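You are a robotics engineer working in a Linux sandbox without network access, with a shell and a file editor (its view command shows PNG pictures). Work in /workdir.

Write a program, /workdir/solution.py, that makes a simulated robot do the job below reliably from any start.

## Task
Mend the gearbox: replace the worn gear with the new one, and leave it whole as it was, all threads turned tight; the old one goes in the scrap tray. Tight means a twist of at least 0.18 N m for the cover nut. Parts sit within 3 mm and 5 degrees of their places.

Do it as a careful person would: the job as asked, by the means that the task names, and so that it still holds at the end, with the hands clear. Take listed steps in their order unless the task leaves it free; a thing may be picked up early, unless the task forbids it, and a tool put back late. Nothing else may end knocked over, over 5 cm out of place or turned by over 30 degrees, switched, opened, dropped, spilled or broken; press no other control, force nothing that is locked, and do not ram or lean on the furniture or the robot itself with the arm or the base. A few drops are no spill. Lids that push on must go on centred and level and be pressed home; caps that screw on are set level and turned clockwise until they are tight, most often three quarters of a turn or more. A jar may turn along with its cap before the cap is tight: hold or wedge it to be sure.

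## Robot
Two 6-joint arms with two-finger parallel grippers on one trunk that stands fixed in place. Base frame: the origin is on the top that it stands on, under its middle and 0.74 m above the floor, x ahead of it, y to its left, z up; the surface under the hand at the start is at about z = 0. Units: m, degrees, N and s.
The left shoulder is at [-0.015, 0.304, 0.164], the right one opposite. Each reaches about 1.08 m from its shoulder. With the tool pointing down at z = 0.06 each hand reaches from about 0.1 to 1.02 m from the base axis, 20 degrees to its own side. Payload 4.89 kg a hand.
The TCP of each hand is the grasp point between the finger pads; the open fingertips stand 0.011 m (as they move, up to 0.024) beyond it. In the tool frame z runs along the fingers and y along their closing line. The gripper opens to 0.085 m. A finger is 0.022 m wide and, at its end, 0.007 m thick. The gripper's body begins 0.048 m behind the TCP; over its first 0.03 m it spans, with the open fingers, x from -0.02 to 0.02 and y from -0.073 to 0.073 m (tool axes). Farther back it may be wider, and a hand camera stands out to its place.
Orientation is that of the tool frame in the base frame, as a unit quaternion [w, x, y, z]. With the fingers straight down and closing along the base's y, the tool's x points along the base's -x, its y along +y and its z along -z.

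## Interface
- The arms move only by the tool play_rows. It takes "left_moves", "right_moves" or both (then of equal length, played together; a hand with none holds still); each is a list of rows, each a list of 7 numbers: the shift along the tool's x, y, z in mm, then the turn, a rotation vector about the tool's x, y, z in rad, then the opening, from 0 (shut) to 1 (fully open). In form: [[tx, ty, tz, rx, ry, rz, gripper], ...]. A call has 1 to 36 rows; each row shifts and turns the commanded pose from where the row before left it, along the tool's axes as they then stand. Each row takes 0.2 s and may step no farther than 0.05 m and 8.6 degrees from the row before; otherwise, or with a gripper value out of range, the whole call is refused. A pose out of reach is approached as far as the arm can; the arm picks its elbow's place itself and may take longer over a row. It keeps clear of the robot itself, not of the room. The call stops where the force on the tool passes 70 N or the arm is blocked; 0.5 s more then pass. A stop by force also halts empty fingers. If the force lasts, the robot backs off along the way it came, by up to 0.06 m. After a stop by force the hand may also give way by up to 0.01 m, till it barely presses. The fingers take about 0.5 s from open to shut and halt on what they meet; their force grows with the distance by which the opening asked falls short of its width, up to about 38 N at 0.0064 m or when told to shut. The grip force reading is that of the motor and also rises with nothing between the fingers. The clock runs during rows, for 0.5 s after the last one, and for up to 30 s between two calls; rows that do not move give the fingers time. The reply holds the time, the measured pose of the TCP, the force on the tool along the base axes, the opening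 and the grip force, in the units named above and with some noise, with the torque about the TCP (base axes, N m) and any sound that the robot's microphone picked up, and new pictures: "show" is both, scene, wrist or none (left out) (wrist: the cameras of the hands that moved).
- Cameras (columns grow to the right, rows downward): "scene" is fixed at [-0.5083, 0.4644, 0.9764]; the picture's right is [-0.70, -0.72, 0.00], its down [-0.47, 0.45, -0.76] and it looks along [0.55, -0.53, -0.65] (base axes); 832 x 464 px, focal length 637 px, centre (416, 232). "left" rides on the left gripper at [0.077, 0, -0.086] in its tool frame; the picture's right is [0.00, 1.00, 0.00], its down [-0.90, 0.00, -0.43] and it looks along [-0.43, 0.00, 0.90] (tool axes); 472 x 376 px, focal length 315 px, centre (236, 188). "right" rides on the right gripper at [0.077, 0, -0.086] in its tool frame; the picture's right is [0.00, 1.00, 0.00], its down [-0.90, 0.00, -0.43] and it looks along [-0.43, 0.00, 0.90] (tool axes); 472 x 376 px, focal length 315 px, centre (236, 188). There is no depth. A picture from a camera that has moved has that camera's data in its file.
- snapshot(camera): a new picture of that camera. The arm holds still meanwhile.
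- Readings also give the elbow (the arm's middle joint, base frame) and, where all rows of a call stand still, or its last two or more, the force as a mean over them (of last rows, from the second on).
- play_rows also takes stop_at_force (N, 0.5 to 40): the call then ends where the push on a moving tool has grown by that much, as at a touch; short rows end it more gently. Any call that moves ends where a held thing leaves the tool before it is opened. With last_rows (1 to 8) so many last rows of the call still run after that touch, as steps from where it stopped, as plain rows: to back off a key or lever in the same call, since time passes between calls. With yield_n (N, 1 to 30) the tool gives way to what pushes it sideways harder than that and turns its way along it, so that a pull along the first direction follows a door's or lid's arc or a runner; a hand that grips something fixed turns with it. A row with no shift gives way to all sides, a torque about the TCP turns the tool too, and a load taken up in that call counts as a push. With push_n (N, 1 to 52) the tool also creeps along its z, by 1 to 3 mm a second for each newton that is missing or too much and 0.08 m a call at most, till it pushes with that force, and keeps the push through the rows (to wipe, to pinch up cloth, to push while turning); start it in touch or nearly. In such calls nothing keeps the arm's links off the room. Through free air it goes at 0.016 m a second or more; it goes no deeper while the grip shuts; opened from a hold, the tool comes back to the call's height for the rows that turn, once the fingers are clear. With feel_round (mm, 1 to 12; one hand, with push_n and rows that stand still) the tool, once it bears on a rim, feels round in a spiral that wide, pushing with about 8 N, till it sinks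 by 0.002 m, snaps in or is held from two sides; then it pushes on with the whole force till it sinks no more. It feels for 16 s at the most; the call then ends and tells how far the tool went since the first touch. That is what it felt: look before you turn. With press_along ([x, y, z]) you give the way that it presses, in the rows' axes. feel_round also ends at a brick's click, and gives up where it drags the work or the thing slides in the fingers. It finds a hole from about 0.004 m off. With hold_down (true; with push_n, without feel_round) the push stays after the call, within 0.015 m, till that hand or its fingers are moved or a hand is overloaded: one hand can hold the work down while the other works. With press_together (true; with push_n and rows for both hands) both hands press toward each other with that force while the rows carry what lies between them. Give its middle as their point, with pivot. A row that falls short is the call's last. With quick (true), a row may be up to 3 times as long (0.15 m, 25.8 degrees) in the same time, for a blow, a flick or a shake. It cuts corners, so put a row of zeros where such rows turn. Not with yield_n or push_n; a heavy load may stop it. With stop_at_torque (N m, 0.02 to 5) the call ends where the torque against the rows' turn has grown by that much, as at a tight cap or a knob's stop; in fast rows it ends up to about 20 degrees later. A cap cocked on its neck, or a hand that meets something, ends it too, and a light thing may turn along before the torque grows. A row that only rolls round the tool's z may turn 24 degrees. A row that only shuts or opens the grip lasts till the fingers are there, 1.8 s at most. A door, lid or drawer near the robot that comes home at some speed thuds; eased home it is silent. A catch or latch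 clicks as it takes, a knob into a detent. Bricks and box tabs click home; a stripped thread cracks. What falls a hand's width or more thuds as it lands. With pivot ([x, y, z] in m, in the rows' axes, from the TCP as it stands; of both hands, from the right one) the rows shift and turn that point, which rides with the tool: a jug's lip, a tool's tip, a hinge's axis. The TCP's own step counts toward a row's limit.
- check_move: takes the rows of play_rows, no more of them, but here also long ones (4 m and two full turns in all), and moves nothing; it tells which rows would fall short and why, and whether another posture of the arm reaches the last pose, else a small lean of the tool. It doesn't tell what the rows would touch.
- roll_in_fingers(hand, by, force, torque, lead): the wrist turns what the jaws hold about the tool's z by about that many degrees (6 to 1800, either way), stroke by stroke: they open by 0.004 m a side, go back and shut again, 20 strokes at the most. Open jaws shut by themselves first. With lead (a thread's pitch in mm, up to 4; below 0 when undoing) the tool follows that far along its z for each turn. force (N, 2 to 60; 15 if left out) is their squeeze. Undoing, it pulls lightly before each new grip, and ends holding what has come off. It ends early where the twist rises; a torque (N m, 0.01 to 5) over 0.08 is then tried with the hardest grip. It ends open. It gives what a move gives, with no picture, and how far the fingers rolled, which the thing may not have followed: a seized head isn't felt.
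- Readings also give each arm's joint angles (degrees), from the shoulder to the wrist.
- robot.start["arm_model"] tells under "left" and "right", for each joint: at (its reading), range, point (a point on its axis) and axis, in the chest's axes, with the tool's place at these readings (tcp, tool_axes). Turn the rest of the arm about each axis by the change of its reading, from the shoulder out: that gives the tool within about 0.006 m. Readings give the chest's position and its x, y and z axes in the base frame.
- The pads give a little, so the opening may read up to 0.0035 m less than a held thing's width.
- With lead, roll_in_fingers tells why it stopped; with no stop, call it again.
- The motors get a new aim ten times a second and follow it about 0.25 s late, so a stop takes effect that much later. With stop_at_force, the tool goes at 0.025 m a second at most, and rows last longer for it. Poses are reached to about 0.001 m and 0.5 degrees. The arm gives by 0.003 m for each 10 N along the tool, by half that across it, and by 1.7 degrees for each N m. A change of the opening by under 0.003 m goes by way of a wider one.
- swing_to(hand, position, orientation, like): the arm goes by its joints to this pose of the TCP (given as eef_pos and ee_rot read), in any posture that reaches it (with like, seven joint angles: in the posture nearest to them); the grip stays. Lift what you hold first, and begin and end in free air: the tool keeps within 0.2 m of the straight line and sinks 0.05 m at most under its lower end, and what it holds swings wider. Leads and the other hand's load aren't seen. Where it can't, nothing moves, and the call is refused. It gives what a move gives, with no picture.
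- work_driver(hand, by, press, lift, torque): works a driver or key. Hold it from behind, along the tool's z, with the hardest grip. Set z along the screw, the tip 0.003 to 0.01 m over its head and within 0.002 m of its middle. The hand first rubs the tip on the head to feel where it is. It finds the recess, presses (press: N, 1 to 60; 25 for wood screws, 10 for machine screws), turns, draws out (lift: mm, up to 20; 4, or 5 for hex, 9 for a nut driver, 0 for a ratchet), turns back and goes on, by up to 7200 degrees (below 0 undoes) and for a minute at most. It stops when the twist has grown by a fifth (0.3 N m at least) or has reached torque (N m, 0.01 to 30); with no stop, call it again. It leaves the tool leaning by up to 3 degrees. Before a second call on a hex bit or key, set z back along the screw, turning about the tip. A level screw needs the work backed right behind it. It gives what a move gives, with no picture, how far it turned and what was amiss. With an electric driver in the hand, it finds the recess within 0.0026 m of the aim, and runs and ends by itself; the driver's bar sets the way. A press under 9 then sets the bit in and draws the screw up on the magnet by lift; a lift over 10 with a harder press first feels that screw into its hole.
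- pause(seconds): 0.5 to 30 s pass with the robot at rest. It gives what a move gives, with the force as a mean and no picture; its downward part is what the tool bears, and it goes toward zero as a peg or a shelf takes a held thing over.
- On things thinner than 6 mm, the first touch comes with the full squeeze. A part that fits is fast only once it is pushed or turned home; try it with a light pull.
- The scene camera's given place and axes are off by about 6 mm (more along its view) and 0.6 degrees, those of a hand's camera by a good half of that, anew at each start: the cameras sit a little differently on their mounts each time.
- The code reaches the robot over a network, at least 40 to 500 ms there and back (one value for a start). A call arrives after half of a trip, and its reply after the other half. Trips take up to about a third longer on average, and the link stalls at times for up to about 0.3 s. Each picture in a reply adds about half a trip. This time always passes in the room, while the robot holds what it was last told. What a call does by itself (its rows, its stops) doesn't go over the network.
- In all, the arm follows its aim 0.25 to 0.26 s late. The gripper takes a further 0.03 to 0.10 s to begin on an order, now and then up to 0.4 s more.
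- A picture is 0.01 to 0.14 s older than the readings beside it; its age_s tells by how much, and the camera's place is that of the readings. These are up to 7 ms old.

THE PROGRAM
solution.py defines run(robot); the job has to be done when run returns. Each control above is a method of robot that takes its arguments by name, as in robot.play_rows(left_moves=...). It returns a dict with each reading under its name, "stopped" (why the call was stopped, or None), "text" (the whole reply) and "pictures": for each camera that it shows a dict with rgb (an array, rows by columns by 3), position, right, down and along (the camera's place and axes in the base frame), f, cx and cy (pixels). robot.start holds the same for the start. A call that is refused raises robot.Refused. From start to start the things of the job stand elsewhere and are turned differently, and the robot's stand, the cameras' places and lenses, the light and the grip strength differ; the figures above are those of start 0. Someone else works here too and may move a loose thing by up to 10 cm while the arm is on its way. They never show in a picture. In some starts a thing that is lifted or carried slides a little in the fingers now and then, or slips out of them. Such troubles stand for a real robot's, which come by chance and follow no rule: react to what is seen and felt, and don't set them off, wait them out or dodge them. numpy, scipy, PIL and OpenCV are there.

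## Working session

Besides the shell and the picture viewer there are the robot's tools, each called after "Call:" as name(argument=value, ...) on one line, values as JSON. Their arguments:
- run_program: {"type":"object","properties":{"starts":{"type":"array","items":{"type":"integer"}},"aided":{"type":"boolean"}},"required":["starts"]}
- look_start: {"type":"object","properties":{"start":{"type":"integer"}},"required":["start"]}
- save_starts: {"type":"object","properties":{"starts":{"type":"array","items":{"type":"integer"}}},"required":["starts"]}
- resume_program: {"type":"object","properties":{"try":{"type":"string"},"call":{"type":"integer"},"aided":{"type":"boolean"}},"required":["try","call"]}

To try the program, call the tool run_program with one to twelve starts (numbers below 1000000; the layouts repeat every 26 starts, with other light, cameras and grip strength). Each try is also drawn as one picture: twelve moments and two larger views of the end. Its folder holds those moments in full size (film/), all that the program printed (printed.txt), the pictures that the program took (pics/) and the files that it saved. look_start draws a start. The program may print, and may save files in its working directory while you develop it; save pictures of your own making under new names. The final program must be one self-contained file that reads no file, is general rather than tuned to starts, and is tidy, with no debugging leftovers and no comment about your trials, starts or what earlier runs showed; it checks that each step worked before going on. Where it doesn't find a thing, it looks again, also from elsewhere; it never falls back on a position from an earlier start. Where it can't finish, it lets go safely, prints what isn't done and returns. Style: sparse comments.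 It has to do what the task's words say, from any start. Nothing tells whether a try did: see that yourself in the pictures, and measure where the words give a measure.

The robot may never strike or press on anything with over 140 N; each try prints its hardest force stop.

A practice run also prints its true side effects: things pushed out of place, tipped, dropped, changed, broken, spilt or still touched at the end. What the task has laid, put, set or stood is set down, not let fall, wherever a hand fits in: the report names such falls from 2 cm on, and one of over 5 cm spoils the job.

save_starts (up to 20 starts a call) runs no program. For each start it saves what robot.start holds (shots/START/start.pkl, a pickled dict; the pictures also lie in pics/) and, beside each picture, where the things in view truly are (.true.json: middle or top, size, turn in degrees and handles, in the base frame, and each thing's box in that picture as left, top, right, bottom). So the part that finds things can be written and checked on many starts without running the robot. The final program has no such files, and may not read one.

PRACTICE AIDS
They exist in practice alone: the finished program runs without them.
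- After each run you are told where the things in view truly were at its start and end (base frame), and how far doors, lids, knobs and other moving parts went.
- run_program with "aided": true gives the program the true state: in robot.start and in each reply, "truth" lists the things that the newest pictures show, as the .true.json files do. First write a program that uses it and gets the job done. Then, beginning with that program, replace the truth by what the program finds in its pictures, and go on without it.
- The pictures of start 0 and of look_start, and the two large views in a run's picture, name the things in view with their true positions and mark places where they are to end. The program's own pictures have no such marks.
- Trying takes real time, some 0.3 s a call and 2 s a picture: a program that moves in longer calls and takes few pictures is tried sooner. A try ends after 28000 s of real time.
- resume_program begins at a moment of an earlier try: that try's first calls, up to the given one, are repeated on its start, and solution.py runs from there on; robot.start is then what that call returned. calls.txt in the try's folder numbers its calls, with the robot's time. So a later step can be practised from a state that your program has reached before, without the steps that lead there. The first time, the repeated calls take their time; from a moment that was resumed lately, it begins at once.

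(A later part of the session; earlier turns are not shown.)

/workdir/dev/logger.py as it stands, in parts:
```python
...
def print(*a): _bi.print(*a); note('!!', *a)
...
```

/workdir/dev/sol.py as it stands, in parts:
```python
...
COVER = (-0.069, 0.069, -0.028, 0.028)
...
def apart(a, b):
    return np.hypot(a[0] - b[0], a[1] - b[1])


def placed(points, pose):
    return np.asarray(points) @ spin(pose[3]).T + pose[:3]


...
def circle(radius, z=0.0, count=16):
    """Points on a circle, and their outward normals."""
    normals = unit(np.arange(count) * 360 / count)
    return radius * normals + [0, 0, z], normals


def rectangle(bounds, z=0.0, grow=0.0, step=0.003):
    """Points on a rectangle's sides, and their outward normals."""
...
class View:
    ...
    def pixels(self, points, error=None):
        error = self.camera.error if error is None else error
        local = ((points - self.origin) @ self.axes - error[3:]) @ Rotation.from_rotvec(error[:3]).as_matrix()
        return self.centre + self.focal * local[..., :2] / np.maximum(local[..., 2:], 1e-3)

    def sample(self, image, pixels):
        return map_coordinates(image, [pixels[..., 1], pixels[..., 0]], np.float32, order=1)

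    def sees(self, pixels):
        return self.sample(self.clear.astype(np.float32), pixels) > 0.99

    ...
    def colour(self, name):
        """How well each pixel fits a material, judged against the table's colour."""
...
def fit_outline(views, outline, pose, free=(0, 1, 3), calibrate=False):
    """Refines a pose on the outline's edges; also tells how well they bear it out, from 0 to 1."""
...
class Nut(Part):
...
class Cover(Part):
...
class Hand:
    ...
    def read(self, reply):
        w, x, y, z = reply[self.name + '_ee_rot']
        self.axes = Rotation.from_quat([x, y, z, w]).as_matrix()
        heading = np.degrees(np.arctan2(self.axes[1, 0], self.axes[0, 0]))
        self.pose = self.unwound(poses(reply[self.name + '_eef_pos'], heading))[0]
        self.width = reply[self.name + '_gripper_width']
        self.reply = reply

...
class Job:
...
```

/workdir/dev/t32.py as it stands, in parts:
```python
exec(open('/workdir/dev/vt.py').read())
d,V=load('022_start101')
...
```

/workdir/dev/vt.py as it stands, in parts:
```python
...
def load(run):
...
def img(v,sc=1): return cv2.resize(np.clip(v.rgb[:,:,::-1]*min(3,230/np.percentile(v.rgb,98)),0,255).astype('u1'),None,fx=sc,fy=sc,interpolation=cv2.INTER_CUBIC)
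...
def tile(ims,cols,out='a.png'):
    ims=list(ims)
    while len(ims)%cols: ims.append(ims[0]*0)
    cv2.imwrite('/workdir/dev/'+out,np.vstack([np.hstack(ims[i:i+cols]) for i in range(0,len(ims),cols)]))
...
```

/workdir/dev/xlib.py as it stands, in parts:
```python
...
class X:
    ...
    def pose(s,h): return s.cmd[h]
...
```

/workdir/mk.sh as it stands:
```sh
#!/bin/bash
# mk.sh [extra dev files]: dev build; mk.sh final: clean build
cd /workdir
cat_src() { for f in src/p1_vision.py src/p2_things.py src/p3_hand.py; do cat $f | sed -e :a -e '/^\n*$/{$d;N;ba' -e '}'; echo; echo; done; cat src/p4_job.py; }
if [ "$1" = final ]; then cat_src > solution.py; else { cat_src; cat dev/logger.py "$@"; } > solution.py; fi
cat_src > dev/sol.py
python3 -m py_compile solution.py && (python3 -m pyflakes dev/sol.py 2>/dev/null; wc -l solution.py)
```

```bash
cd /workdir && for r in 023_start106 023_start102 023_start111 022_start99 023_start112; do echo "=== $r"; grep -B9 -A14 '!! Trouble' runs/$r/trace.txt | grep -v '^    \(teeth\|outline\|match\)' | cut -c1-190 | tail -24; done
```

```text
=== 023_start106
--
insert cover
   #272 450s l r14  [170.9 -21.8 100.8] az80.3 t0.2 F [-0.7, 0.5, -0.7] T 0.0 w55.8 
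   #273 451s l r2 stop_at=6 [170.3 -22.6  74.8] az80.2 t0.3 F [-0.1, 0.0, -0.9] T -0.01 w55.8 
   #274 455s l r14 push_n=4.0,yield_n=1 [170.7 -22.4  64.2] az80.2 t0.2 F [-0.13, 0.27, 1.27] T 0.01 w55.8 
   #275 458s l r12 push_n=4.0,yield_n=1 [170.3 -22.4  64.2] az80.2 t0.2 F [-0.18, 0.84, 3.5] T -0.01 w55.8 
   #276 461s l r2 push_n=6,feel_ro=4 [170.1 -21.5  64.3] az80.2 t0.4 F [0.04, 1.08, 5.61] T 0.0 w55.8 the left tool went since the first touch: [0.0001, 0.0008, 0.0] | stopped in row 2 (left
   #277 464s l r12 push_n=4.0,yield_n=1 [170.1 -21.7  64.2] az80.3 t0.7 F [-0.21, 0.52, 3.35] T 0.03 w55.8 
   #278 468s l r2 push_n=6,feel_ro=4 [170.9 -21.5  64.2] az80.3 t0.4 F [-0.18, 0.14, 5.73] T 0.02 w55.8 the left tool went since the first touch: [0.0007, 0.0002, 0.0002] | stopped in row 2 
   #279 471s l r12 push_n=4.0,yield_n=1 [171.1 -21.7  64.2] az80.3 t0.4 F [-0.6, 0.41, 3.14] T 0.03 w55.8 
!! Trouble: the cover does not go on.
recover
   #280 473s l r2 stop_at=9 [169.7 -22.1  97.7] az80.3 t0.4 F [0.8, -0.6, 0.0] T 0.0 w55.8 
park cover
set_down cover 
   #282 479s l r16  [ 266.4 -319.1   99.1] az60.1 t0.5 F [-0.3, 0.7, 0.4] T -0.04 w55.8 
   #283 482s l r4 stop_at=6 [ 263.1 -320.5   34.8] az60.1 t0.1 F [-0.5, 0.0, 0.5] T 0.01 w55.8 
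   #284 485s l r14 push_n=4.0 [ 263.7 -321.    32.3] az60.1 t0.2 F [-0.24, 0.76, 3.34] T 0.02 w55.8 
   #285 486s l r1  [ 263.7 -321.    32.4] az60.1 t0.1 F [-0.4, 1.5, 1.5] T -0.01 w55.8 
   #286 487s l r2  [ 263.9 -319.8   32.2] az59.6 t0.1 F [-0.22, 0.06, -0.01] T 0.0 w70.2 
locate gearbox
   #288 490s l r12 show=wrist [120.3 -26.2 140.5] az-9.3 t0.4 F [-0.4, 0.4, -0.5] T 0.01 w85.1 
  > measure gearbox True [170.7 -22.7   0.  260.4] err [-0.2  0. ] 0.4
approach cover gearbox
=== 023_start102
  > measure cover nut True [ 260.  -100.8    0.   180. ] err [0.  0.2] -114.0
   #283 493s r r3  [ 260.3 -101.2  101.6] az179.8 t0.3 F [-0.8, -0.1, -1.5] T 0.02 w40.0 
grasp cover nut
   #284 497s r r4 stop_at=6 [260.8 -99.4  27.2] az179.9 t0.5 F [-1.0, 0.1, -0.2] T 0.0 w40.0 
   #285 497s r r1  [ 259.3 -101.7   27.4] az179.9 t0.3 F [-0.1, -0.6, -0.4] T 0.0 w40.0 
   #286 498s r r1  [ 260.6 -100.4   27.3] az179.4 t0.4 F [0.5, 0.4, 0.5] T 0.03 w40.0 
   #287 499s r r1  [ 259.4 -101.    27.2] az179.9 t0.4 F [-0.7, -0.1, -0.3] T -0.02 w40.0 
   #288 500s r r1  [ 261.2 -100.5   27.1] az179.9 t0.4 F [-0.9, -0.4, -0.1] T 0.03 w40.0 
   #289 501s r r2  [ 261.2 -100.5   27.1] az179.9 t0.3 F [0.14, -0.03, -0.33] T 0.03 w0.0 
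!! Trouble: the fingers missed the cover nut.
recover
   #290 503s r r2  [ 261.3 -100.5   27.1] az179.9 t0.3 F [-0.07, -0.1, 0.07] T -0.01 w14.2 
   #291 506s r r4 stop_at=9 [ 262.6 -101.2   99.9] az179.9 t0.1 F [0.1, 0.0, 0.5] T 0.0 w14.2 
locate cover nut
   #293 508s r r4 show=wrist [ 329.6 -101.5   99.3] az179.9 t0.0 F [-0.1, -0.4, -0.6] T -0.05 w85.3 
  > spot cover nut True [ 296.  -142.8    0.     0. ] err [0.  1.2] 66.0
  > measure cover nut True [ 296.  -144.1    0.     0. ] err [ 0.  -0.1] 66.0
   #295 511s r r10 show=wrist [ 329.1 -202.6  101.2] az120.0 t0.2 F [0.3, 0.5, 0.3] T 0.02 w85.3 
  > measure cover nut True [ 295.9 -144.2    0.     0. ] err [-0.1 -0.2] 66.0
locate gearbox
=== 023_start111
   #231 379s l r13  [ -9.4 160.6 704.7] az-179.9 t0.3 F [0.8, -0.6, 0.2] T 0.0 w84.7 
locate cover
   #232 382s r r13  [270.1  -1.  418.4] az180.0 t0.2 F [0.3, 0.2, -0.6] T 0.0 w85.2 
   #234 385s r r10 show=wrist [254.2 199.3 108. ] az180.0 t0.2 F [0.4, 0.0, 0.4] T -0.02 w85.2 
  > measure cover True [195.1 196.9   0.   89.9] err [ 0.1 -0.1] -0.1
   #236 388s r r13  [195.5 195.7  99.3] az-90.3 t0.2 F [-0.6, 0.0, -0.7] T 0.0 w70.4 
grasp cover
   #237 392s r r4 stop_at=6 [196.4 197.3  30.7] az-90.4 t0.4 F [-0.1, 0.1, 1.6] T 0.01 w70.4 stopped in row 4 (right hand): the force on the tool changed by as much as was asked; the command
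!! Trouble: something is in the way of the right hand.
recover
   #238 396s r r4 stop_at=9 [194.3 197.6  99.7] az-90.3 t0.4 F [-0.2, -0.2, 0.2] T -0.02 w70.4 
locate cover
   #240 399s r r14 show=wrist [254.2 196.1 108.2] az-179.9 t0.2 F [0.1, -0.7, 0.2] T 0.0 w85.2 
  > spot cover True [223.1 242.9   0.   89.9] err [0.1 1.9] -0.1
  > measure cover True [222.6 240.7   0.   90.4] err [-0.4 -0.3] 0.4
   #242 400s r r3 show=wrist [283.  240.1 108.4] az-179.8 t0.1 F [0.3, 0.2, 0.0] T -0.03 w85.2 
  > measure cover True [222.8 240.8   0.   90.2] err [-0.2 -0.2] 0.2
locate gearbox
   #244 403s r r7 show=wrist [168.8  46.9 139.4] az-163.3 t0.2 F [0.7, 0.0, -0.2] T -0.02 w85.2 
=== 022_start99
  > spot leaflet True [ 88. -48.   0.   3.] err [5.1 4.5] 0.0
locate cover
   #232 418s l r10 show=wrist [ 273.3 -284.4  107.5] az179.7 t0.2 F [-0.3, 0.3, 0.8] T 0.01 w85.1 
  > measure cover True [ 214.9 -284.9    0.   269.8] err [-0.1  0.1] 0.8
   #234 422s l r13  [ 214.6 -285.1  100. ] az90.2 t0.3 F [-0.1, 0.0, -0.2] T -0.01 w70.8 
grasp cover
   #235 426s l r4 stop_at=6 [ 214.6 -284.8   30.8] az90.2 t0.6 F [0.0, 0.1, 1.5] T -0.02 w70.8 stopped in row 4 (left hand): the force on the tool changed by as much as was asked; the comman
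!! Trouble: something is in the way of the left hand.
recover
   #236 429s l r4 stop_at=9 [ 216.1 -284.7   99.3] az90.2 t0.8 F [-0.7, -0.5, 0.3] T 0.03 w70.8 
locate cover
   #238 433s l r14 show=wrist [ 274.5 -285.6  108.2] az179.7 t0.4 F [0.5, 0.2, -0.1] T -0.01 w85.3 
  > spot cover True [ 232.9 -234.9    0.   269.8] err [0.9 4.1] -0.2
  > measure cover True [ 231.7 -238.8    0.   270.2] err [-0.3  0.2] 0.2
   #240 434s l r3 show=wrist [ 289.7 -238.5  108. ] az-179.9 t0.3 F [0.4, 0.6, 0.2] T 0.0 w85.3 
  > measure cover True [ 232.1 -238.7    0.   270.2] err [0.1 0.3] 0.2
locate gearbox
   #242 437s l r7 show=wrist [232.2 -18.3 139.7] az-156.5 t0.0 F [0.1, 0.8, 0.3] T 0.01 w85.3 
=== 023_start112
   #220 385s r r4  [278.3 -24.8 100.4] az-165.2 t0.3 F [0.1, 0.6, -0.3] T -0.01 w26.1 
grasp idler
   #221 388s r r4 stop_at=6 [274.6 -27.5  39.7] az-165.2 t0.3 F [0.0, -0.5, -0.3] T -0.01 w26.1 
   #222 389s r r1  [276.5 -26.3  39.5] az-165.2 t0.4 F [0.8, -0.3, 1.5] T 0.01 w26.1 
   #223 392s r r8 push_n=3 [276.7 -26.   31.9] az-165.2 t0.3 F [0.03, 0.12, 0.11] T -0.02 w26.1 
   #224 393s r r3 push_n=3 [276.6 -25.9  28.9] az-165.2 t0.3 F [0.07, 0.44, 0.14] T 0.01 w26.1 
   #225 394s r r3 push_n=3 [276.8 -26.2  25.9] az-165.2 t0.3 F [-0.18, -0.14, -0.23] T 0.01 w26.1 
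   #226 395s r r1  [275.9 -26.2  28.1] az-165.2 t0.3 F [1.2, 0.0, -0.2] T 0.02 w26.1 
   #227 396s r r2  [275.9 -26.3  28. ] az-165.2 t0.3 F [-0.08, 0.12, 0.05] T -0.03 w0.0 
!! Trouble: the fingers missed the idler.
recover
   #228 397s r r2  [275.9 -26.2  28. ] az-165.2 t0.3 F [-0.11, 0.07, -0.08] T 0.05 w14.0 
   #229 401s r r4 stop_at=9 [277.1 -25.5  98.6] az-165.2 t0.3 F [-0.1, 0.2, -0.6] T 0.01 w14.0 
   #231 403s r r6 show=wrist [219.4 -44.2 139.7] az167.3 t0.3 F [0.3, 0.0, -0.2] T 0.02 w85.2 
  > measure gearbox True [174.3 -23.3   0.  257.1] err [-0.7  0.2] 0.1
  > in_seat idler False
locate idler
   #233 406s r r9 show=wrist [290.9 -81.4 100.5] az105.0 t0.2 F [0.1, -0.6, -0.2] T 0.01 w85.2 
  > measure idler True [318.2 -65.6   0.    0. ] err [0.2 1.4] 120.0
   #235 410s r r5 show=wrist [ 304.3 -121.3  100.1] az74.8 t0.5 F [0.2, 0.1, 0.3] T 0.01 w85.2 
```

```bash
cd /workdir && cat dev/m1.py; echo ----; cat dev/m2.py; echo ----; grep -n '== STEP\|!! Trouble\|measure idler' runs/019_start58/trace.txt | cut -c1-140 | head -30; grep -B3 -A12 'missed the idler' runs/019_start58/trace.txt | cut -c1-150 | head -40
```

```text
def main(job):
    global VIEWPOINTS
    VIEWPOINTS = VIEWPOINTS[:1]
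    try: job.get_ready()
    except Trouble as e: print(e)
    h = job.hand
    if job.box.pose is not None and job.box.pose[0] > .2 and abs(job.box.pose[1] + .027) < .006:
        for x in (.068, .058):
            h.shift(np.r_[x, 0, .16, h.unwound(poses([x, 0, .16], 0))[0, 3]], .04)
            print(h.shift(np.r_[x, 0, .07, h.pose[3]], .01, stop_at_force=3), mm(h.pose))
            h.shift(h.pose + .06 * UP)
----
TIGHT = 0.08
def main(job):
    job.run()
    h = job.hand
    if not job.nut.seated or apart(h.pose, job.box.pose) > .005 or h.pose[2] > .09: return
    low, high = h.stroke(.04)
    job.regrip(np.r_[job.box.pose[:2], .074, high])
    out = []
    for i in range(30):
        h.play([h.row(turn=(0, 0, np.radians(4)))] + [h.row()] * 2)
        out.append('%.0f:%.2f' % (high - h.pose[3], h.reply[h.name + '_ft_torque'][2]))
        if abs(h.reply[h.name + '_ft_torque'][2]) > .6: break
    print(' '.join(out))
    h.grip(.04); job.locate(job.box)
----
1:== STEP get_ready after call 0 clock 0
7:== STEP check_cameras after call 5 clock 9.1
55:== STEP take_off cover nut after call 41 clock 91.1
130:== STEP take_off cover after call 109 clock 216.8
153:== STEP take_off idler after call 126 clock 247.2
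176:== STEP discard worn gear after call 143 clock 281.6
216:== STEP put_on new gear after call 168 clock 322.8
234:!! Trouble: the left hand has no free way.
276:== STEP put_on idler after call 211 clock 384.0
285:  > measure idler True [ 70.2 107.7   0.    0. ] err [-0.8 -0.3] -120.0
288:  > measure idler True [ 70.5 107.8   0.    0. ] err [-0.5 -0.2] -120.0
298:!! Trouble: the fingers missed the idler.
307:  > measure idler False [ 70.5 107.8   0.    0. ] err [55.5 -6.2] -119.0
311:  > measure idler True [ 15.8 114.    0.    0. ] err [ 0.8 -0. ] -119.0
314:  > measure idler True [ 15.4 113.9   0.    0. ] err [ 0.4 -0.1] -119.0
318:  > measure idler True [ 15.1 114.1   0.    0. ] err [0.1 0.1] -119.0
322:  > measure idler True [ 15.1 114.1   0.    0. ] err [0.1 0.1] -119.0
323:!! Trouble: the idler is out of reach.
329:  > measure idler True [ 15.3 114.    0.    0. ] err [ 0.3 -0. ] -119.0
333:  > measure idler True [ 15.4 114.3   0.    0. ] err [0.4 0.3] -119.0
337:  > measure idler True [ 15.1 114.1   0.    0. ] err [0.1 0.1] -119.0
338:!! Trouble: the idler is out of reach.
344:  > measure idler True [ 15.2 114.1   0.    0. ] err [0.2 0.1] -119.0
348:  > measure idler True [ 15.2 114.1   0.    0. ] err [0.2 0.1] -119.0
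352:  > measure idler True [ 15.1 114.1   0.    0. ] err [0.1 0.1] -119.0
353:!! Trouble: the idler is out of reach.
359:  > measure idler True [ 15.2 114.1   0.    0. ] err [0.2 0.1] -119.0
363:  > measure idler True [ 15.2 114.2   0.    0. ] err [0.2 0.2] -119.0
367:  > measure idler True [ 15.2 114.1   0.    0. ] err [0.2 0.1] -119.0
368:!! Trouble: the idler is out of reach.
   #226 410s r r3 push_n=3 [ 70.4 107.7  25. ] az180.0 t0.1 F [-0.2, 0.02, 0.17] T -0.01 w25.7 
   #227 411s r r1  [ 70.5 107.7  27.4] az180.0 t0.2 F [-0.1, 0.0, 0.4] T 0.0 w25.7 
   #228 412s r r2  [ 70.5 107.7  27.2] az180.0 t0.1 F [0.18, 0.14, 0.2] T 0.0 w0.0 
!! Trouble: the fingers missed the idler.
recover
   #229 414s r r2  [ 70.5 107.7  27.2] az180.0 t0.1 F [0.09, -0.14, -0.14] T -0.02 w14.0 
   #230 418s r r4 stop_at=9 [ 69.6 105.3  98.7] az180.0 t0.2 F [0.5, 0.6, 0.5] T -0.02 w14.0 
approach idler gearbox
locate idler
   #232 420s r r4 show=wrist [127.8 109.3 100. ] az-179.9 t0.5 F [0.4, -1.4, -0.4] T 0.02 w85.4 
    teeth 0.24 [ 54.5 113.6  10. ]
    teeth 0.40 [ 15.5 113.6  10. ]
  > measure idler False [ 70.5 107.8   0.    0. ] err [55.5 -6.2] -119.0
   #234 427s r r18 show=wrist [ 31.4 148.9 100.6] az-45.5 t0.2 F [-0.5, 0.5, 0.8] T 0.0 w85.4 
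    teeth 0.23 [ 55.4 121.3  10. ]
    teeth 0.72 [ 15.8 114.   10. ]
```

```bash
cd /workdir && cat > dev/mkres.py <<'E'
"""mkres.py RUN CALL: writes dev/mr.py, which resumes with the job state of the step that this call is in."""
import sys,pickle,base64,zlib
run,call=sys.argv[1],int(sys.argv[2])
d=pickle.load(open(f'/workdir/runs/{run}/log.pkl','rb'))
k=max(i for i,s in enumerate(d['states']) if s[0]<=call)
blob=base64.b64encode(zlib.compress(pickle.dumps((k,d['states'][k][3],{x:d['start'][x] for x in ('arm_model','chest position')})))).decode()
open('/workdir/dev/mr.py','w').write(f'''
import base64 as _b, zlib as _z
_K, _ST, _S0 = _pk.loads(_z.decompress(_b.b64decode("{blob}")))
_init = Job.__init__
def __init(self, rb):
    rb.start = {{**_S0, **rb.start}}; rb.n = {call}; _init(self, rb)
Job.__init__ = __init
def main(j):
    st = _ST
    j.hands.sort(key=lambda h: h.pose[2]); j.bare = st['bare']; j.undone = st['undone']
    for h in j.hands:
        vars(h.camera).update(st['cams'][h.name]); h.span = st['opening'][h.name][1]; h.resting = h.pose[2] > .6
    for t in (j.leaflet, j.box, j.scrap, *j.parts):
        t.pose, se = st['things'][t.name]
        if se is not None: t.seated = se
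    if 'prepare' in globals(): prepare(j)
    att, n = Job.attempt, [0]
    def attempt(self, step, *a):
        n[0] += 1
        if n[0] > _K + globals().get('STEPS', 99): raise SystemError('enough')
        if n[0] > _K: return att(self, step, *a)
    Job.attempt = attempt
    j.run()
''')
print(k,d['states'][k][:3])
E
python3 dev/mkres.py 019_start58 230 && echo "STEPS=1" > dev/mx.py && ./mk.sh dev/mr.py dev/mx.py
```

```text
7 (211, 'put_on', ['idler'])
1443 solution.py
```

Call:
resume_program(try="019_start58", call=230, aided=true)

```text
start 58: the program ran to its end; ended at 530 s after 62 calls; force stops 0; side effects: none; picture: runs/024_start58/film.png
truly, at the start (base frame, m): gearbox housing middle [0.166, -0.003, 0.029], turned 98.0 degrees; new gear middle [0.029, -0.159, 0.013], turned 124.0 degrees; gearbox cover middle [0.164, 0.015, 0.04], turned 98.0 degrees; cover nut middle [0.164, 0.015, 0.054], turned 98.0 degrees; scrap tray top [0.036, 0.221, 0.004], turned 102.0 degrees
truly, at the end (base frame, m): gearbox housing middle [0.165, -0.003, 0.029], turned 98.0 degrees; new gear middle [0.167, -0.011, 0.028], turned 176.0 degrees; idler gear middle [0.163, 0.014, 0.035], turned 9.0 degrees; gearbox cover middle [0.175, 0.21, 0.008], turned 90.0 degrees; cover nut middle [0.089, -0.015, 0.007], turned 114.0 degrees; worn gear middle [0.037, 0.226, 0.013], turned 120.0 degrees; scrap tray top [0.036, 0.222, 0.004], turned 102.0 degrees; scrap tray middle [0.036, 0.222, 0.006], turned 102.0 degrees; spares tray middle [0.054, -0.198, 0.006], turned 88.0 degrees; gearbox leaflet middle [-0.204, 0.006, 0.133], turned 76.0 degrees
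Traceback (most recent call last):
  File "solution.py", line 1415, in run
    try: main(Job(rb))
         ~~~~^^^^^^^^^
  File "solution.py", line 1442, in main
    j.run()
    ~~~~~^^
  File "solution.py", line 1323, in run
    self.attempt(*steps[0][1:])
    ~~~~~~~~~~~~^^^^^^^^^^^^^^^
  File "solution.py", line 1439, in attempt
    if n[0] > _K + globals().get('STEPS', 99): raise SystemError('enough')
                                               ^^^^^^^^^^^^^^^^^^^^^^^^^^^
SystemError: enough

clock 529.9 calls 292 cpu 10
```

```bash
cd /workdir && grep -v '^    \(teeth\|outline\|match\)' runs/024_start58/trace.txt | cut -c1-150 | head -60
```

```text
== STEP put_on idler after call 230 clock 0
locate gearbox
   #232 413s r r6 show=wrist [212.2  32.5 137.4] az-171.9 t0.1 F [-1.8, -0.1, -0.1] T 0.0 w84.9 
  > measure gearbox True [162.4  14.4   0.   98.6] err [-0.1 -0.5] 0.6
approach idler gearbox
locate idler
   #234 415s r r4 show=wrist [123.9 127.5  99.9] az-165.1 t0.1 F [-0.7, -0.1, 0.0] T -0.02 w84.9 
  > measure idler False [ 69.5 107.    0.  119.9] err [56.5 -7. ] -1.1
   #236 424s r r18 show=wrist [ 27.5 142.9 103. ] az-44.7 t0.3 F [0.2, 1.0, -0.8] T 0.05 w84.9 
  > measure idler True [ 13.8 113.6   0.    0. ] err [ 0.8 -0.4] -121.0
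   #238 429s r r7 show=wrist [ 15.1 170.5 100.1] az-90.5 t0.0 F [0.1, -0.4, -0.3] T 0.02 w84.9 
  > measure idler True [ 13.2 113.8   0.    0. ] err [ 0.2 -0.2] -121.0
locate idler
   #240 431s r r2 show=wrist [ 12.8 170.5  99.9] az-89.8 t0.0 F [0.3, -0.5, 0.1] T 0.04 w84.9 
  > measure idler True [ 13.4 113.6   0.    0. ] err [ 0.4 -0.4] -121.0
rescue idler
use right
   #242 435s r r14  [269.   -1.  419.6] az-179.9 t0.5 F [0.7, -1.0, 0.2] T -0.05 w84.9 
   #243 436s r r3  [269.7  -0.7 420.1] az-179.7 t17.8 F [0.5, -0.4, -0.5] T -0.01 w84.9 
   #245 440s r r13  [ 11.5 118.9 101.1] az-90.3 t18.0 F [0.5, -0.1, 0.8] T 0.03 w62.4 
   #246 444s r r5 stop_at=4 [ 14.6 116.5  20.7] az-89.7 t18.0 F [0.0, 0.5, 0.8] T 0.01 w62.4 stopped in row 5 (right hand): the force on the tool chan
   #247 445s r r1  [ 14.8 117.6  26.4] az-89.8 t18.1 F [0.4, 0.2, 0.0] T 0.04 w62.4 
   #248 447s r r2  [ 14.7 117.6  26.5] az-89.8 t18.1 F [-0.09, -0.12, 0.41] T 0.0 w39.4 
   #249 451s r r4 stop_at=9 [ 14.4 115.8 100.7] az-90.0 t18.1 F [-0.3, 1.0, 0.2] T -0.02 w39.4 
park idler
set_down idler 
   #251 456s r r13  [ 215.7 -159.7   99.4] az-119.7 t17.8 F [0.2, 0.0, -0.5] T -0.02 w39.4 
   #252 459s r r3 stop_at=6 [ 214.1 -160.2   44.4] az-120.2 t18.0 F [0.3, -0.7, 0.1] T 0.03 w39.4 
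   #253 462s r r14 push_n=4.0 [ 210.8 -165.7   27.2] az-120.2 t18.0 F [0.01, -0.06, -0.23] T -0.01 w39.4 
   #254 464s r r6 push_n=4.0 [ 210.8 -165.6   26.4] az-120.2 t18.0 F [-0.49, -0.67, 4.2] T 0.03 w39.4 
   #255 465s r r1  [ 210.8 -165.5   26.4] az-120.2 t18.0 F [0.4, 0.2, 0.7] T -0.03 w39.4 
   #256 467s r r2  [ 210.8 -165.5   26.4] az-120.2 t18.0 F [-0.08, -0.03, 0.2] T 0.0 w49.0 
   #258 470s r r13  [270.5   1.7 417.4] az179.9 t18.2 F [0.3, 0.9, -0.2] T -0.02 w49.0 
   #259 472s r r3  [270.3   1.3 420. ] az179.9 t0.3 F [-0.1, 1.0, -0.2] T -0.01 w49.0 
use left
   #261 474s r r2  [271.2   0.1 419.9] az179.9 t0.1 F [0.6, -0.1, -0.4] T 0.02 w85.3 
   #262 477s r r13  [  -9.6 -162.2  706.3] az-179.5 t0.5 F [0.1, 0.3, 0.6] T -0.01 w85.3 
locate idler
   #263 480s l r13  [270.1   3.3 418.3] az179.8 t0.3 F [1.1, 0.6, 0.0] T 0.02 w84.9 
   #265 483s l r10 show=wrist [ 266.  -171.9  100.6] az-179.7 t0.3 F [0.7, 0.4, 0.7] T 0.0 w84.9 
  > measure idler True [ 208.7 -168.9    0.     0. ] err [-0.3  0.1] -91.0
   #267 485s l r2 show=wrist [ 267.4 -169.   100.6] az179.8 t0.2 F [-0.4, 0.8, 0.2] T -0.01 w84.9 
  > measure idler True [ 208.8 -168.7    0.     0. ] err [-0.2  0.3] -91.0
   #269 488s l r3  [ 209.7 -169.4  101. ] az-179.7 t0.1 F [-0.2, -0.4, 0.2] T 0.03 w25.9 
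grasp idler
   #270 491s l r4 stop_at=6 [ 208.3 -166.8   40.1] az-179.7 t0.1 F [-0.1, 0.6, 0.1] T 0.0 w25.9 
   #271 492s l r1  [ 209.8 -170.6   40.5] az-179.7 t0.1 F [0.5, 0.3, 0.7] T 0.01 w25.9 
   #272 493s l r1  [ 208.8 -168.3   39. ] az-179.7 t0.1 F [0.0, 0.3, 0.6] T 0.0 w25.9 
   #273 495s l r7 push_n=3 [ 208.9 -168.8   31.6] az-179.7 t0.1 F [0.08, 0.17, 0.48] T 0.04 w25.9 
   #274 496s l r3 push_n=3 [ 208.9 -168.9   31.6] az-179.7 t0.1 F [-0.08, 0.29, 2.43] T 0.02 w25.9 
   #275 497s l r1  [ 208.8 -168.3   32.6] az-179.7 t0.1 F [-0.4, 0.0, -0.3] T -0.05 w25.9 
   #276 499s l r2  [ 208.9 -168.4   32.6] az-179.7 t0.3 F [0.03, -0.05, 0.32] T -0.02 w16.0 
lift idler
   #277 500s l r1 stop_at=9 [ 208.  -168.6   41.4] az-179.7 t0.1 F [-0.7, 0.3, 0.2] T -0.02 w16.0 
insert idler
   #279 505s l r21  [165.   13.8  99.8] az98.4 t0.2 F [-0.3, -0.5, -0.6] T 0.02 w16.0 
   #280 506s l r1 stop_at=6 [161.5  14.9  96.1] az98.3 t0.2 F [0.0, 0.4, 0.0] T 0.02 w16.0 
   #281 507s l r1  [162.4  13.6  95.9] az98.8 t0.3 F [-0.1, 0.1, 0.2] T -0.01 w16.0 
   #282 508s l r1  [162.4  13.4  97. ] az98.4 t0.2 F [0.4, -0.4, -1.4] T -0.01 w16.0 
   #283 509s l r1  [161.4  15.3  95.9] az98.4 t0.2 F [-0.2, 0.3, -1.5] T -0.01 w16.0 
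```

```bash
cd /workdir && grep -H DROP runs/020*/printed.txt | cut -c6-150; cat dev/kin.py | head -40; python3 - <<'E'
import pickle
d=pickle.load(open('/workdir/runs/023_start110/log.pkl','rb'))
print(d['start']['arm_model']['left'])
for k,v in d['truth'].items():
    if 'gear' in k or 'nut' in k: print(v)
E
```

```text
020_start78/printed.txt:DROP take_off cover nut at 69 box frame [ 2.8 68.8  7. ] tilt 0
020_start79/printed.txt:DROP take_off cover nut at 52 box frame [ 3.8 49.1  9. ] tilt 32
020_start79/printed.txt:DROP take_off cover at 15 box frame [-26.7 -26.9  36. ] tilt 46
020_start80/printed.txt:DROP take_off cover nut at 57 box frame [ 9.7 93.5  7. ] tilt 180
020_start80/printed.txt:DROP take_off cover at 43 box frame [ 62.4 125.1  15. ] tilt 172
020_start80/printed.txt:DROP take_off idler at 57 box frame [ 65.4 -78.9   7. ] tilt 180
020_start81/printed.txt:DROP take_off cover nut at 42 box frame [ 39.8 -91.1   7. ] tilt 180
020_start86/printed.txt:DROP take_off cover nut at 6 box frame [ 5.7 21.9 59. ] tilt 90
020_start87/printed.txt:DROP take_off idler at 52 box frame [-29.3  52.1  14. ] tilt 22
020_start89/printed.txt:DROP take_off cover nut at 67 box frame [17.7 64.2  7. ] tilt 0
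020_start89/printed.txt:DROP take_off cover at 5 box frame [ 22.9 -22.9  37. ] tilt 42
020_start90/printed.txt:DROP take_off cover at 51 box frame [ 45.8 -83.8   8. ] tilt 180
020_start90/printed.txt:DROP discard worn gear at 48 box frame [13.2 47.7 17. ] tilt 28
020_start92/printed.txt:DROP take_off cover at 15 box frame [16.6 77.5 19. ] tilt 165
020_start92/printed.txt:DROP discard worn gear at 67 box frame [39.3 35.5 23. ] tilt 22
import numpy as np
UP=np.array([0,0,1.])
SIDE={'left':1,'right':-1}
def chain(hand,p,R):
    """batched IK. p (n,3), R (n,3,3)"""
    s=SIDE[hand]; B=np.array([.06,.42*s,.164])
    zt=R[:,:,2]; W=p-.242*zt; d=W-B
    rho=np.hypot(d[:,0],d[:,1])
    pan=np.arctan2(-s*d[:,1],d[:,0])-np.arcsin(np.minimum(.134/rho,1))
    u=np.stack([np.cos(pan),-s*np.sin(pan),0*pan],1); n=np.stack([-np.sin(pan),-s*np.cos(pan),0*pan],1)
    a=np.cross(n,zt)*s; a/=np.linalg.norm(a,axis=1)[:,None]
    W2=W-.1*a; r=((W2-B)*u).sum(1); h=W2[:,2]-B[2]; D=np.hypot(r,h)
    q2=np.arctan2(r,h)-np.arccos(np.clip((.425**2+D*D-.392**2)/(2*.425*D),-1,1))
    q4=np.pi-np.arccos(np.clip((.425**2+.392**2-D*D)/(2*.425*.392),-1,1))
    E=B+.425*(np.sin(q2)[:,None]*u+np.cos(q2)[:,None]*UP)
    return dict(pan=np.degrees(pan),q2=np.degrees(q2),q4=np.degrees(q4),E=E,u=u,n=n,a=a,W=W,W2=W2)
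if __name__=='__main__':
    import pickle
    from scipy.spatial.transform import Rotation as Rot
    for st in (0,1,2):
        d=pickle.load(open(f'shots/{st}/start.pkl','rb'))
        for h in SIDE:
            q=d[h+'_ee_rot']; c=chain(h,np.array([d[h+'_eef_pos']]),Rot.from_quat([q[1:]+q[:1]]).as_matrix())
            print(d[h+'_joint angles'],c['pan'],c['q2'],c['q4'],c['E']+.007*c['n'],d[h+'_elbow'],c['a'])
{'at': [-7.58, 0.28, 0.0, 95.17, 95.44, 90.0, -7.59], 'range': [[-170.0, 170.0], [-95.0, 112.0], [0.0, 0.0], [2.0, 164.0], [-66.0, 273.0], [-170.0, 170.0], [-175.0, 175.0]], 'point': [[0.06, 0.42, 0.0], [0.0782, 0.2832, 0.0], [0.0782, 0.2832, 0.0], [0.063, 0.4133, 0.425], [0.4498, 0.4648, 0.3878], [0.4665, 0.3389, 0.3878], [0.5656, 0.3521, 0.2877]], 'axis': [[0.0, 0.0, -1.0], [-0.1319, 0.9913, 0.0], [0.0, 0.0, 0.0], [-0.1319, 0.9913, 0.0], [0.1319, -0.9913, 0.0], [0.9913, 0.1319, -0.0003], [0.0002, 0.0001, 1.0]], 'slides': [False, False, False, False, False, False, False], 'tcp': [0.5656, 0.3521, 0.1457], 'tool_axes': [[-1.0, 0.0002, 0.0002], [0.0002, 1.0, -0.0001], [-0.0002, -0.0001, -1.0]]}
{'name': 'gearbox housing', 'centre': [0.166, -0.003, 0.029], 'size': [0.196, 0.076, 0.057], 'yaw': 98.0, 'tilt': 0, 'foot_top_z': [0.0, 0.057]}
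{'name': 'new gear', 'centre': [0.167, -0.011, 0.028], 'size': [0.04, 0.04, 0.018], 'yaw': 177.0, 'tilt': 0, 'foot_top_z': [0.019, 0.037]}
{'name': 'gearbox cover', 'centre': [0.164, 0.015, 0.039], 'size': [0.138, 0.056, 0.015], 'yaw': 98.0, 'tilt': 0, 'foot_top_z': [0.032, 0.047]}
{'name': 'cover nut', 'centre': [0.164, 0.015, 0.054], 'size': [0.026, 0.026, 0.014], 'yaw': -118.0, 'tilt': 0, 'foot_top_z': [0.047, 0.061]}
{'name': 'gearbox leaflet', 'centre': [-0.204, 0.006, 0.133], 'size': [0.42, 0.193, 0.265], 'yaw': 76.0, 'tilt': 0, 'foot_top_z': [0.0, 0.265]}
{'name': 'idler gear', 'centre': [0.163, 0.015, 0.035], 'size': [0.04, 0.04, 0.014], 'yaw': 76.0, 'tilt': 0, 'foot_top_z': [0.028, 0.042]}
{'name': 'worn gear', 'centre': [0.04, 0.221, 0.013], 'size': [0.04, 0.04, 0.018], 'yaw': 104.0, 'tilt': 0, 'foot_top_z': [0.004, 0.022]}
```

```bash
cd /workdir && cat > dev/t33.py <<'E'
exec(open('/workdir/dev/vt.py').read())
ims=[]
for r in (79,80,81,86,89,90,92):
    d,V=load(f'020_start{r}')
    for a,name,T,bp,seated,b in d.get('odd',[]):
        if T['tilt']<30 or b==a: continue
        for v in V[a:b][:2]:
            p=v.pixels(np.array(T['centre'])); 
            im=cv2.getRectSubPix(img(v),(240,200),tuple(map(float,p)))
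            cv2.putText(im,f"{r} {name} {T['tilt']}",(3,14),0,.5,(255,255,255),1); ims.append(im)
tile(ims,6)
E
python3 dev/t33.py
```

```text
(no output)
```

View /workdir/dev/a.png

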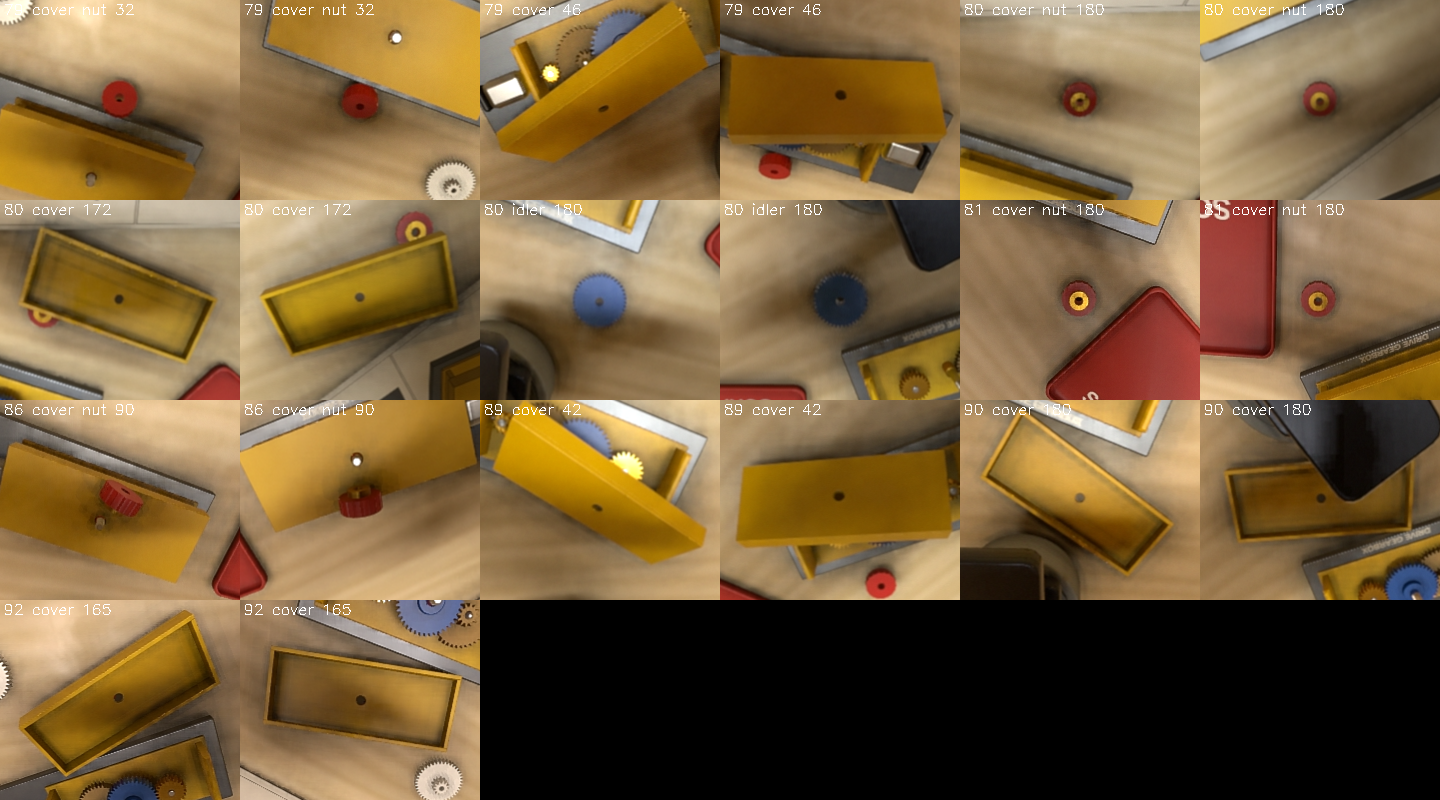

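```bash
cd /workdir && cat > dev/t34.py <<'E'
exec(open('/workdir/dev/vt.py').read())
import glob,os
out={'cover':[], 'nut':[]}
for r in sorted(glob.glob('/workdir/runs/02[0-3]*')):
    r=os.path.basename(r)
    try: d,V=load(r)
    except Exception as e: continue
    for v in V:
        if v.e['tool'][2]>.2 or v.e['load']: continue
        for T in v.e['truth'] or []:
            if T['name'] not in('gearbox cover','cover nut') or T['centre'][2]>.02 or 4<T['tilt']<170: continue
            p=np.r_[T['centre'][:2],0,T['yaw']]
            if apart(p,v.origin)>.06: continue
            t=Cover() if 'gearbox' in T['name'] else Nut(); t.pose=p
            pose,fit=fit_outline([v],t.outline,p,(0,1,3) if 'gearbox' in T['name'] else (0,1))
            if fit<.5:
                if T['tilt']>90: print('nofit',r,T['name'],fit)
                continue
            if 'gearbox' in T['name']:
                a,b=(v.pixels(placed(rectangle(COVER,.015,g,.006)[0][:0].tolist() or rectangle(COVER,.015)[0]+g*rectangle(COVER,.015)[1],pose)) for g in (-.0013,-.005))
                dl=(v.sample(v.logs[...,2],a)-v.sample(v.logs[...,2],b))[v.sees(a)&v.sees(b)]
                out['cover'].append((T['tilt'],np.median(dl),r))
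            else:
                out['nut'].append((T['tilt'],v.sample(v.colour('red'),v.pixels(placed(circle(.005,.014)[0],pose))).mean(),r))
for k,o in out.items():
    up=np.array([x[1] for x in o if x[0]<90]); print(k,len(up),np.percentile(up,[0,5,50,95,100]).round(3).tolist(),[(round(float(x[1]),2),x[2][9:]) for x in o if x[0]>90])
E
python3 dev/t34.py
```

```text
nofit 020_start80 cover nut 0.42338493534721017
nofit 020_start81 cover nut 0.06464484140091044
nofit 020_start81 cover nut 0.02604166666666671
nofit 020_start90 gearbox cover 2.8528039344111418e-33
cover 55 [-0.022, -0.018, -0.004, 0.007, 0.013] [(0.4, '80'), (0.2, '80'), (0.34, '80'), (0.4, '80'), (0.0, '80'), (0.37, '90'), (0.61, '90'), (0.42, '90'), (0.57, '90'), (0.6, '90')]
nut 34 [1.0, 1.0, 1.0, 1.0, 1.0] [(0.0, '80'), (0.0, '80'), (0.0, '80'), (0.0, '80'), (0.0, '80'), (0.0, '80'), (0.0, '81'), (0.0, '81'), (0.0, '81'), (0.0, '81')]
```

```bash
cd /workdir && cp -r src dev/src_023 && ls . src dev runs && cat mk.sh && wc -l src/*
```

```text
.:
__pycache__
dev
mk.sh
pics
runs
shots
solution.py
src
start0

dev:
a.png
b.png
c.png
d.png
e1.py
e2.py
e3.py
e4.py
e5.py
e6.py
e7.py
e8.py
e9.py
ed.py
kin.py
lay.py
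layouts.pkl
logger.py
m0.png
m1.py
m12.png
m18.png
m2.py
m24.png
m3.py
m6.png
mkres.py
mont.py
mr.py
mx.py
pts.pkl
sheet.py
sol.py
src_019
src_021
src_023
t1.py
t10.py
t11.py
t12.py
t13.py
t14.py
t15.py
t16.py
t17.py
t18.py
t19.py
t2.py
t20.py
t21.py
t22.py
t23.py
t24.py
t25.py
t26.py
t27.py
t28.py
t29.py
t3.py
t30.py
t31.py
t32.py
t33.py
t34.py
t4.py
t5.py
t6.py
t7.py
t8.py
t9.py
vt.py
xlib.py

runs:
002_start1
004_start20
005_start20
006_start20
007_start20
008_start20
009_start10
009_start13
009_start2
009_start21
009_start7
009_start9
010_start20
011_start20
012_start20
013_start26
013_start33
013_start35
013_start41
014_start28
014_start32
014_start33
014_start35
014_start36
014_start42
014_start45
014_start47
015_start33
015_start46
016_start27
016_start33
016_start46
017_start27
017_start33
017_start46
017_start54
018_start54
018_start58
018_start62
018_start67
019_start31
019_start58
019_start59
019_start65
019_start71
019_start74
019_start77
020_start78
020_start79
020_start80
020_start81
020_start82
020_start86
020_start87
020_start89
020_start90
020_start92
021_start58
021_start78
021_start80
021_start82
021_start93
021_start94
022_start100
022_start101
022_start82
022_start95
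022_start96
022_start97
022_start98
022_start99
023_start102
023_start103
023_start104
023_start105
023_start106
023_start107
023_start108
023_start109
023_start110
023_start111
023_start112
023_start117
024_start58

src:
p1_vision.py
p2_things.py
p3_hand.py
p4_job.py
#!/bin/bash
# mk.sh [extra dev files]: dev build; mk.sh final: clean build
cd /workdir
cat_src() { for f in src/p1_vision.py src/p2_things.py src/p3_hand.py; do cat $f | sed -e :a -e '/^\n*$/{$d;N;ba' -e '}'; echo; echo; done; cat src/p4_job.py; }
if [ "$1" = final ]; then cat_src > solution.py; else { cat_src; cat dev/logger.py "$@"; } > solution.py; fi
cat_src > dev/sol.py
python3 -m py_compile solution.py && (python3 -m pyflakes dev/sol.py 2>/dev/null; wc -l solution.py)
  286 src/p1_vision.py
  219 src/p2_things.py
  294 src/p3_hand.py
  531 src/p4_job.py
 1330 total
```

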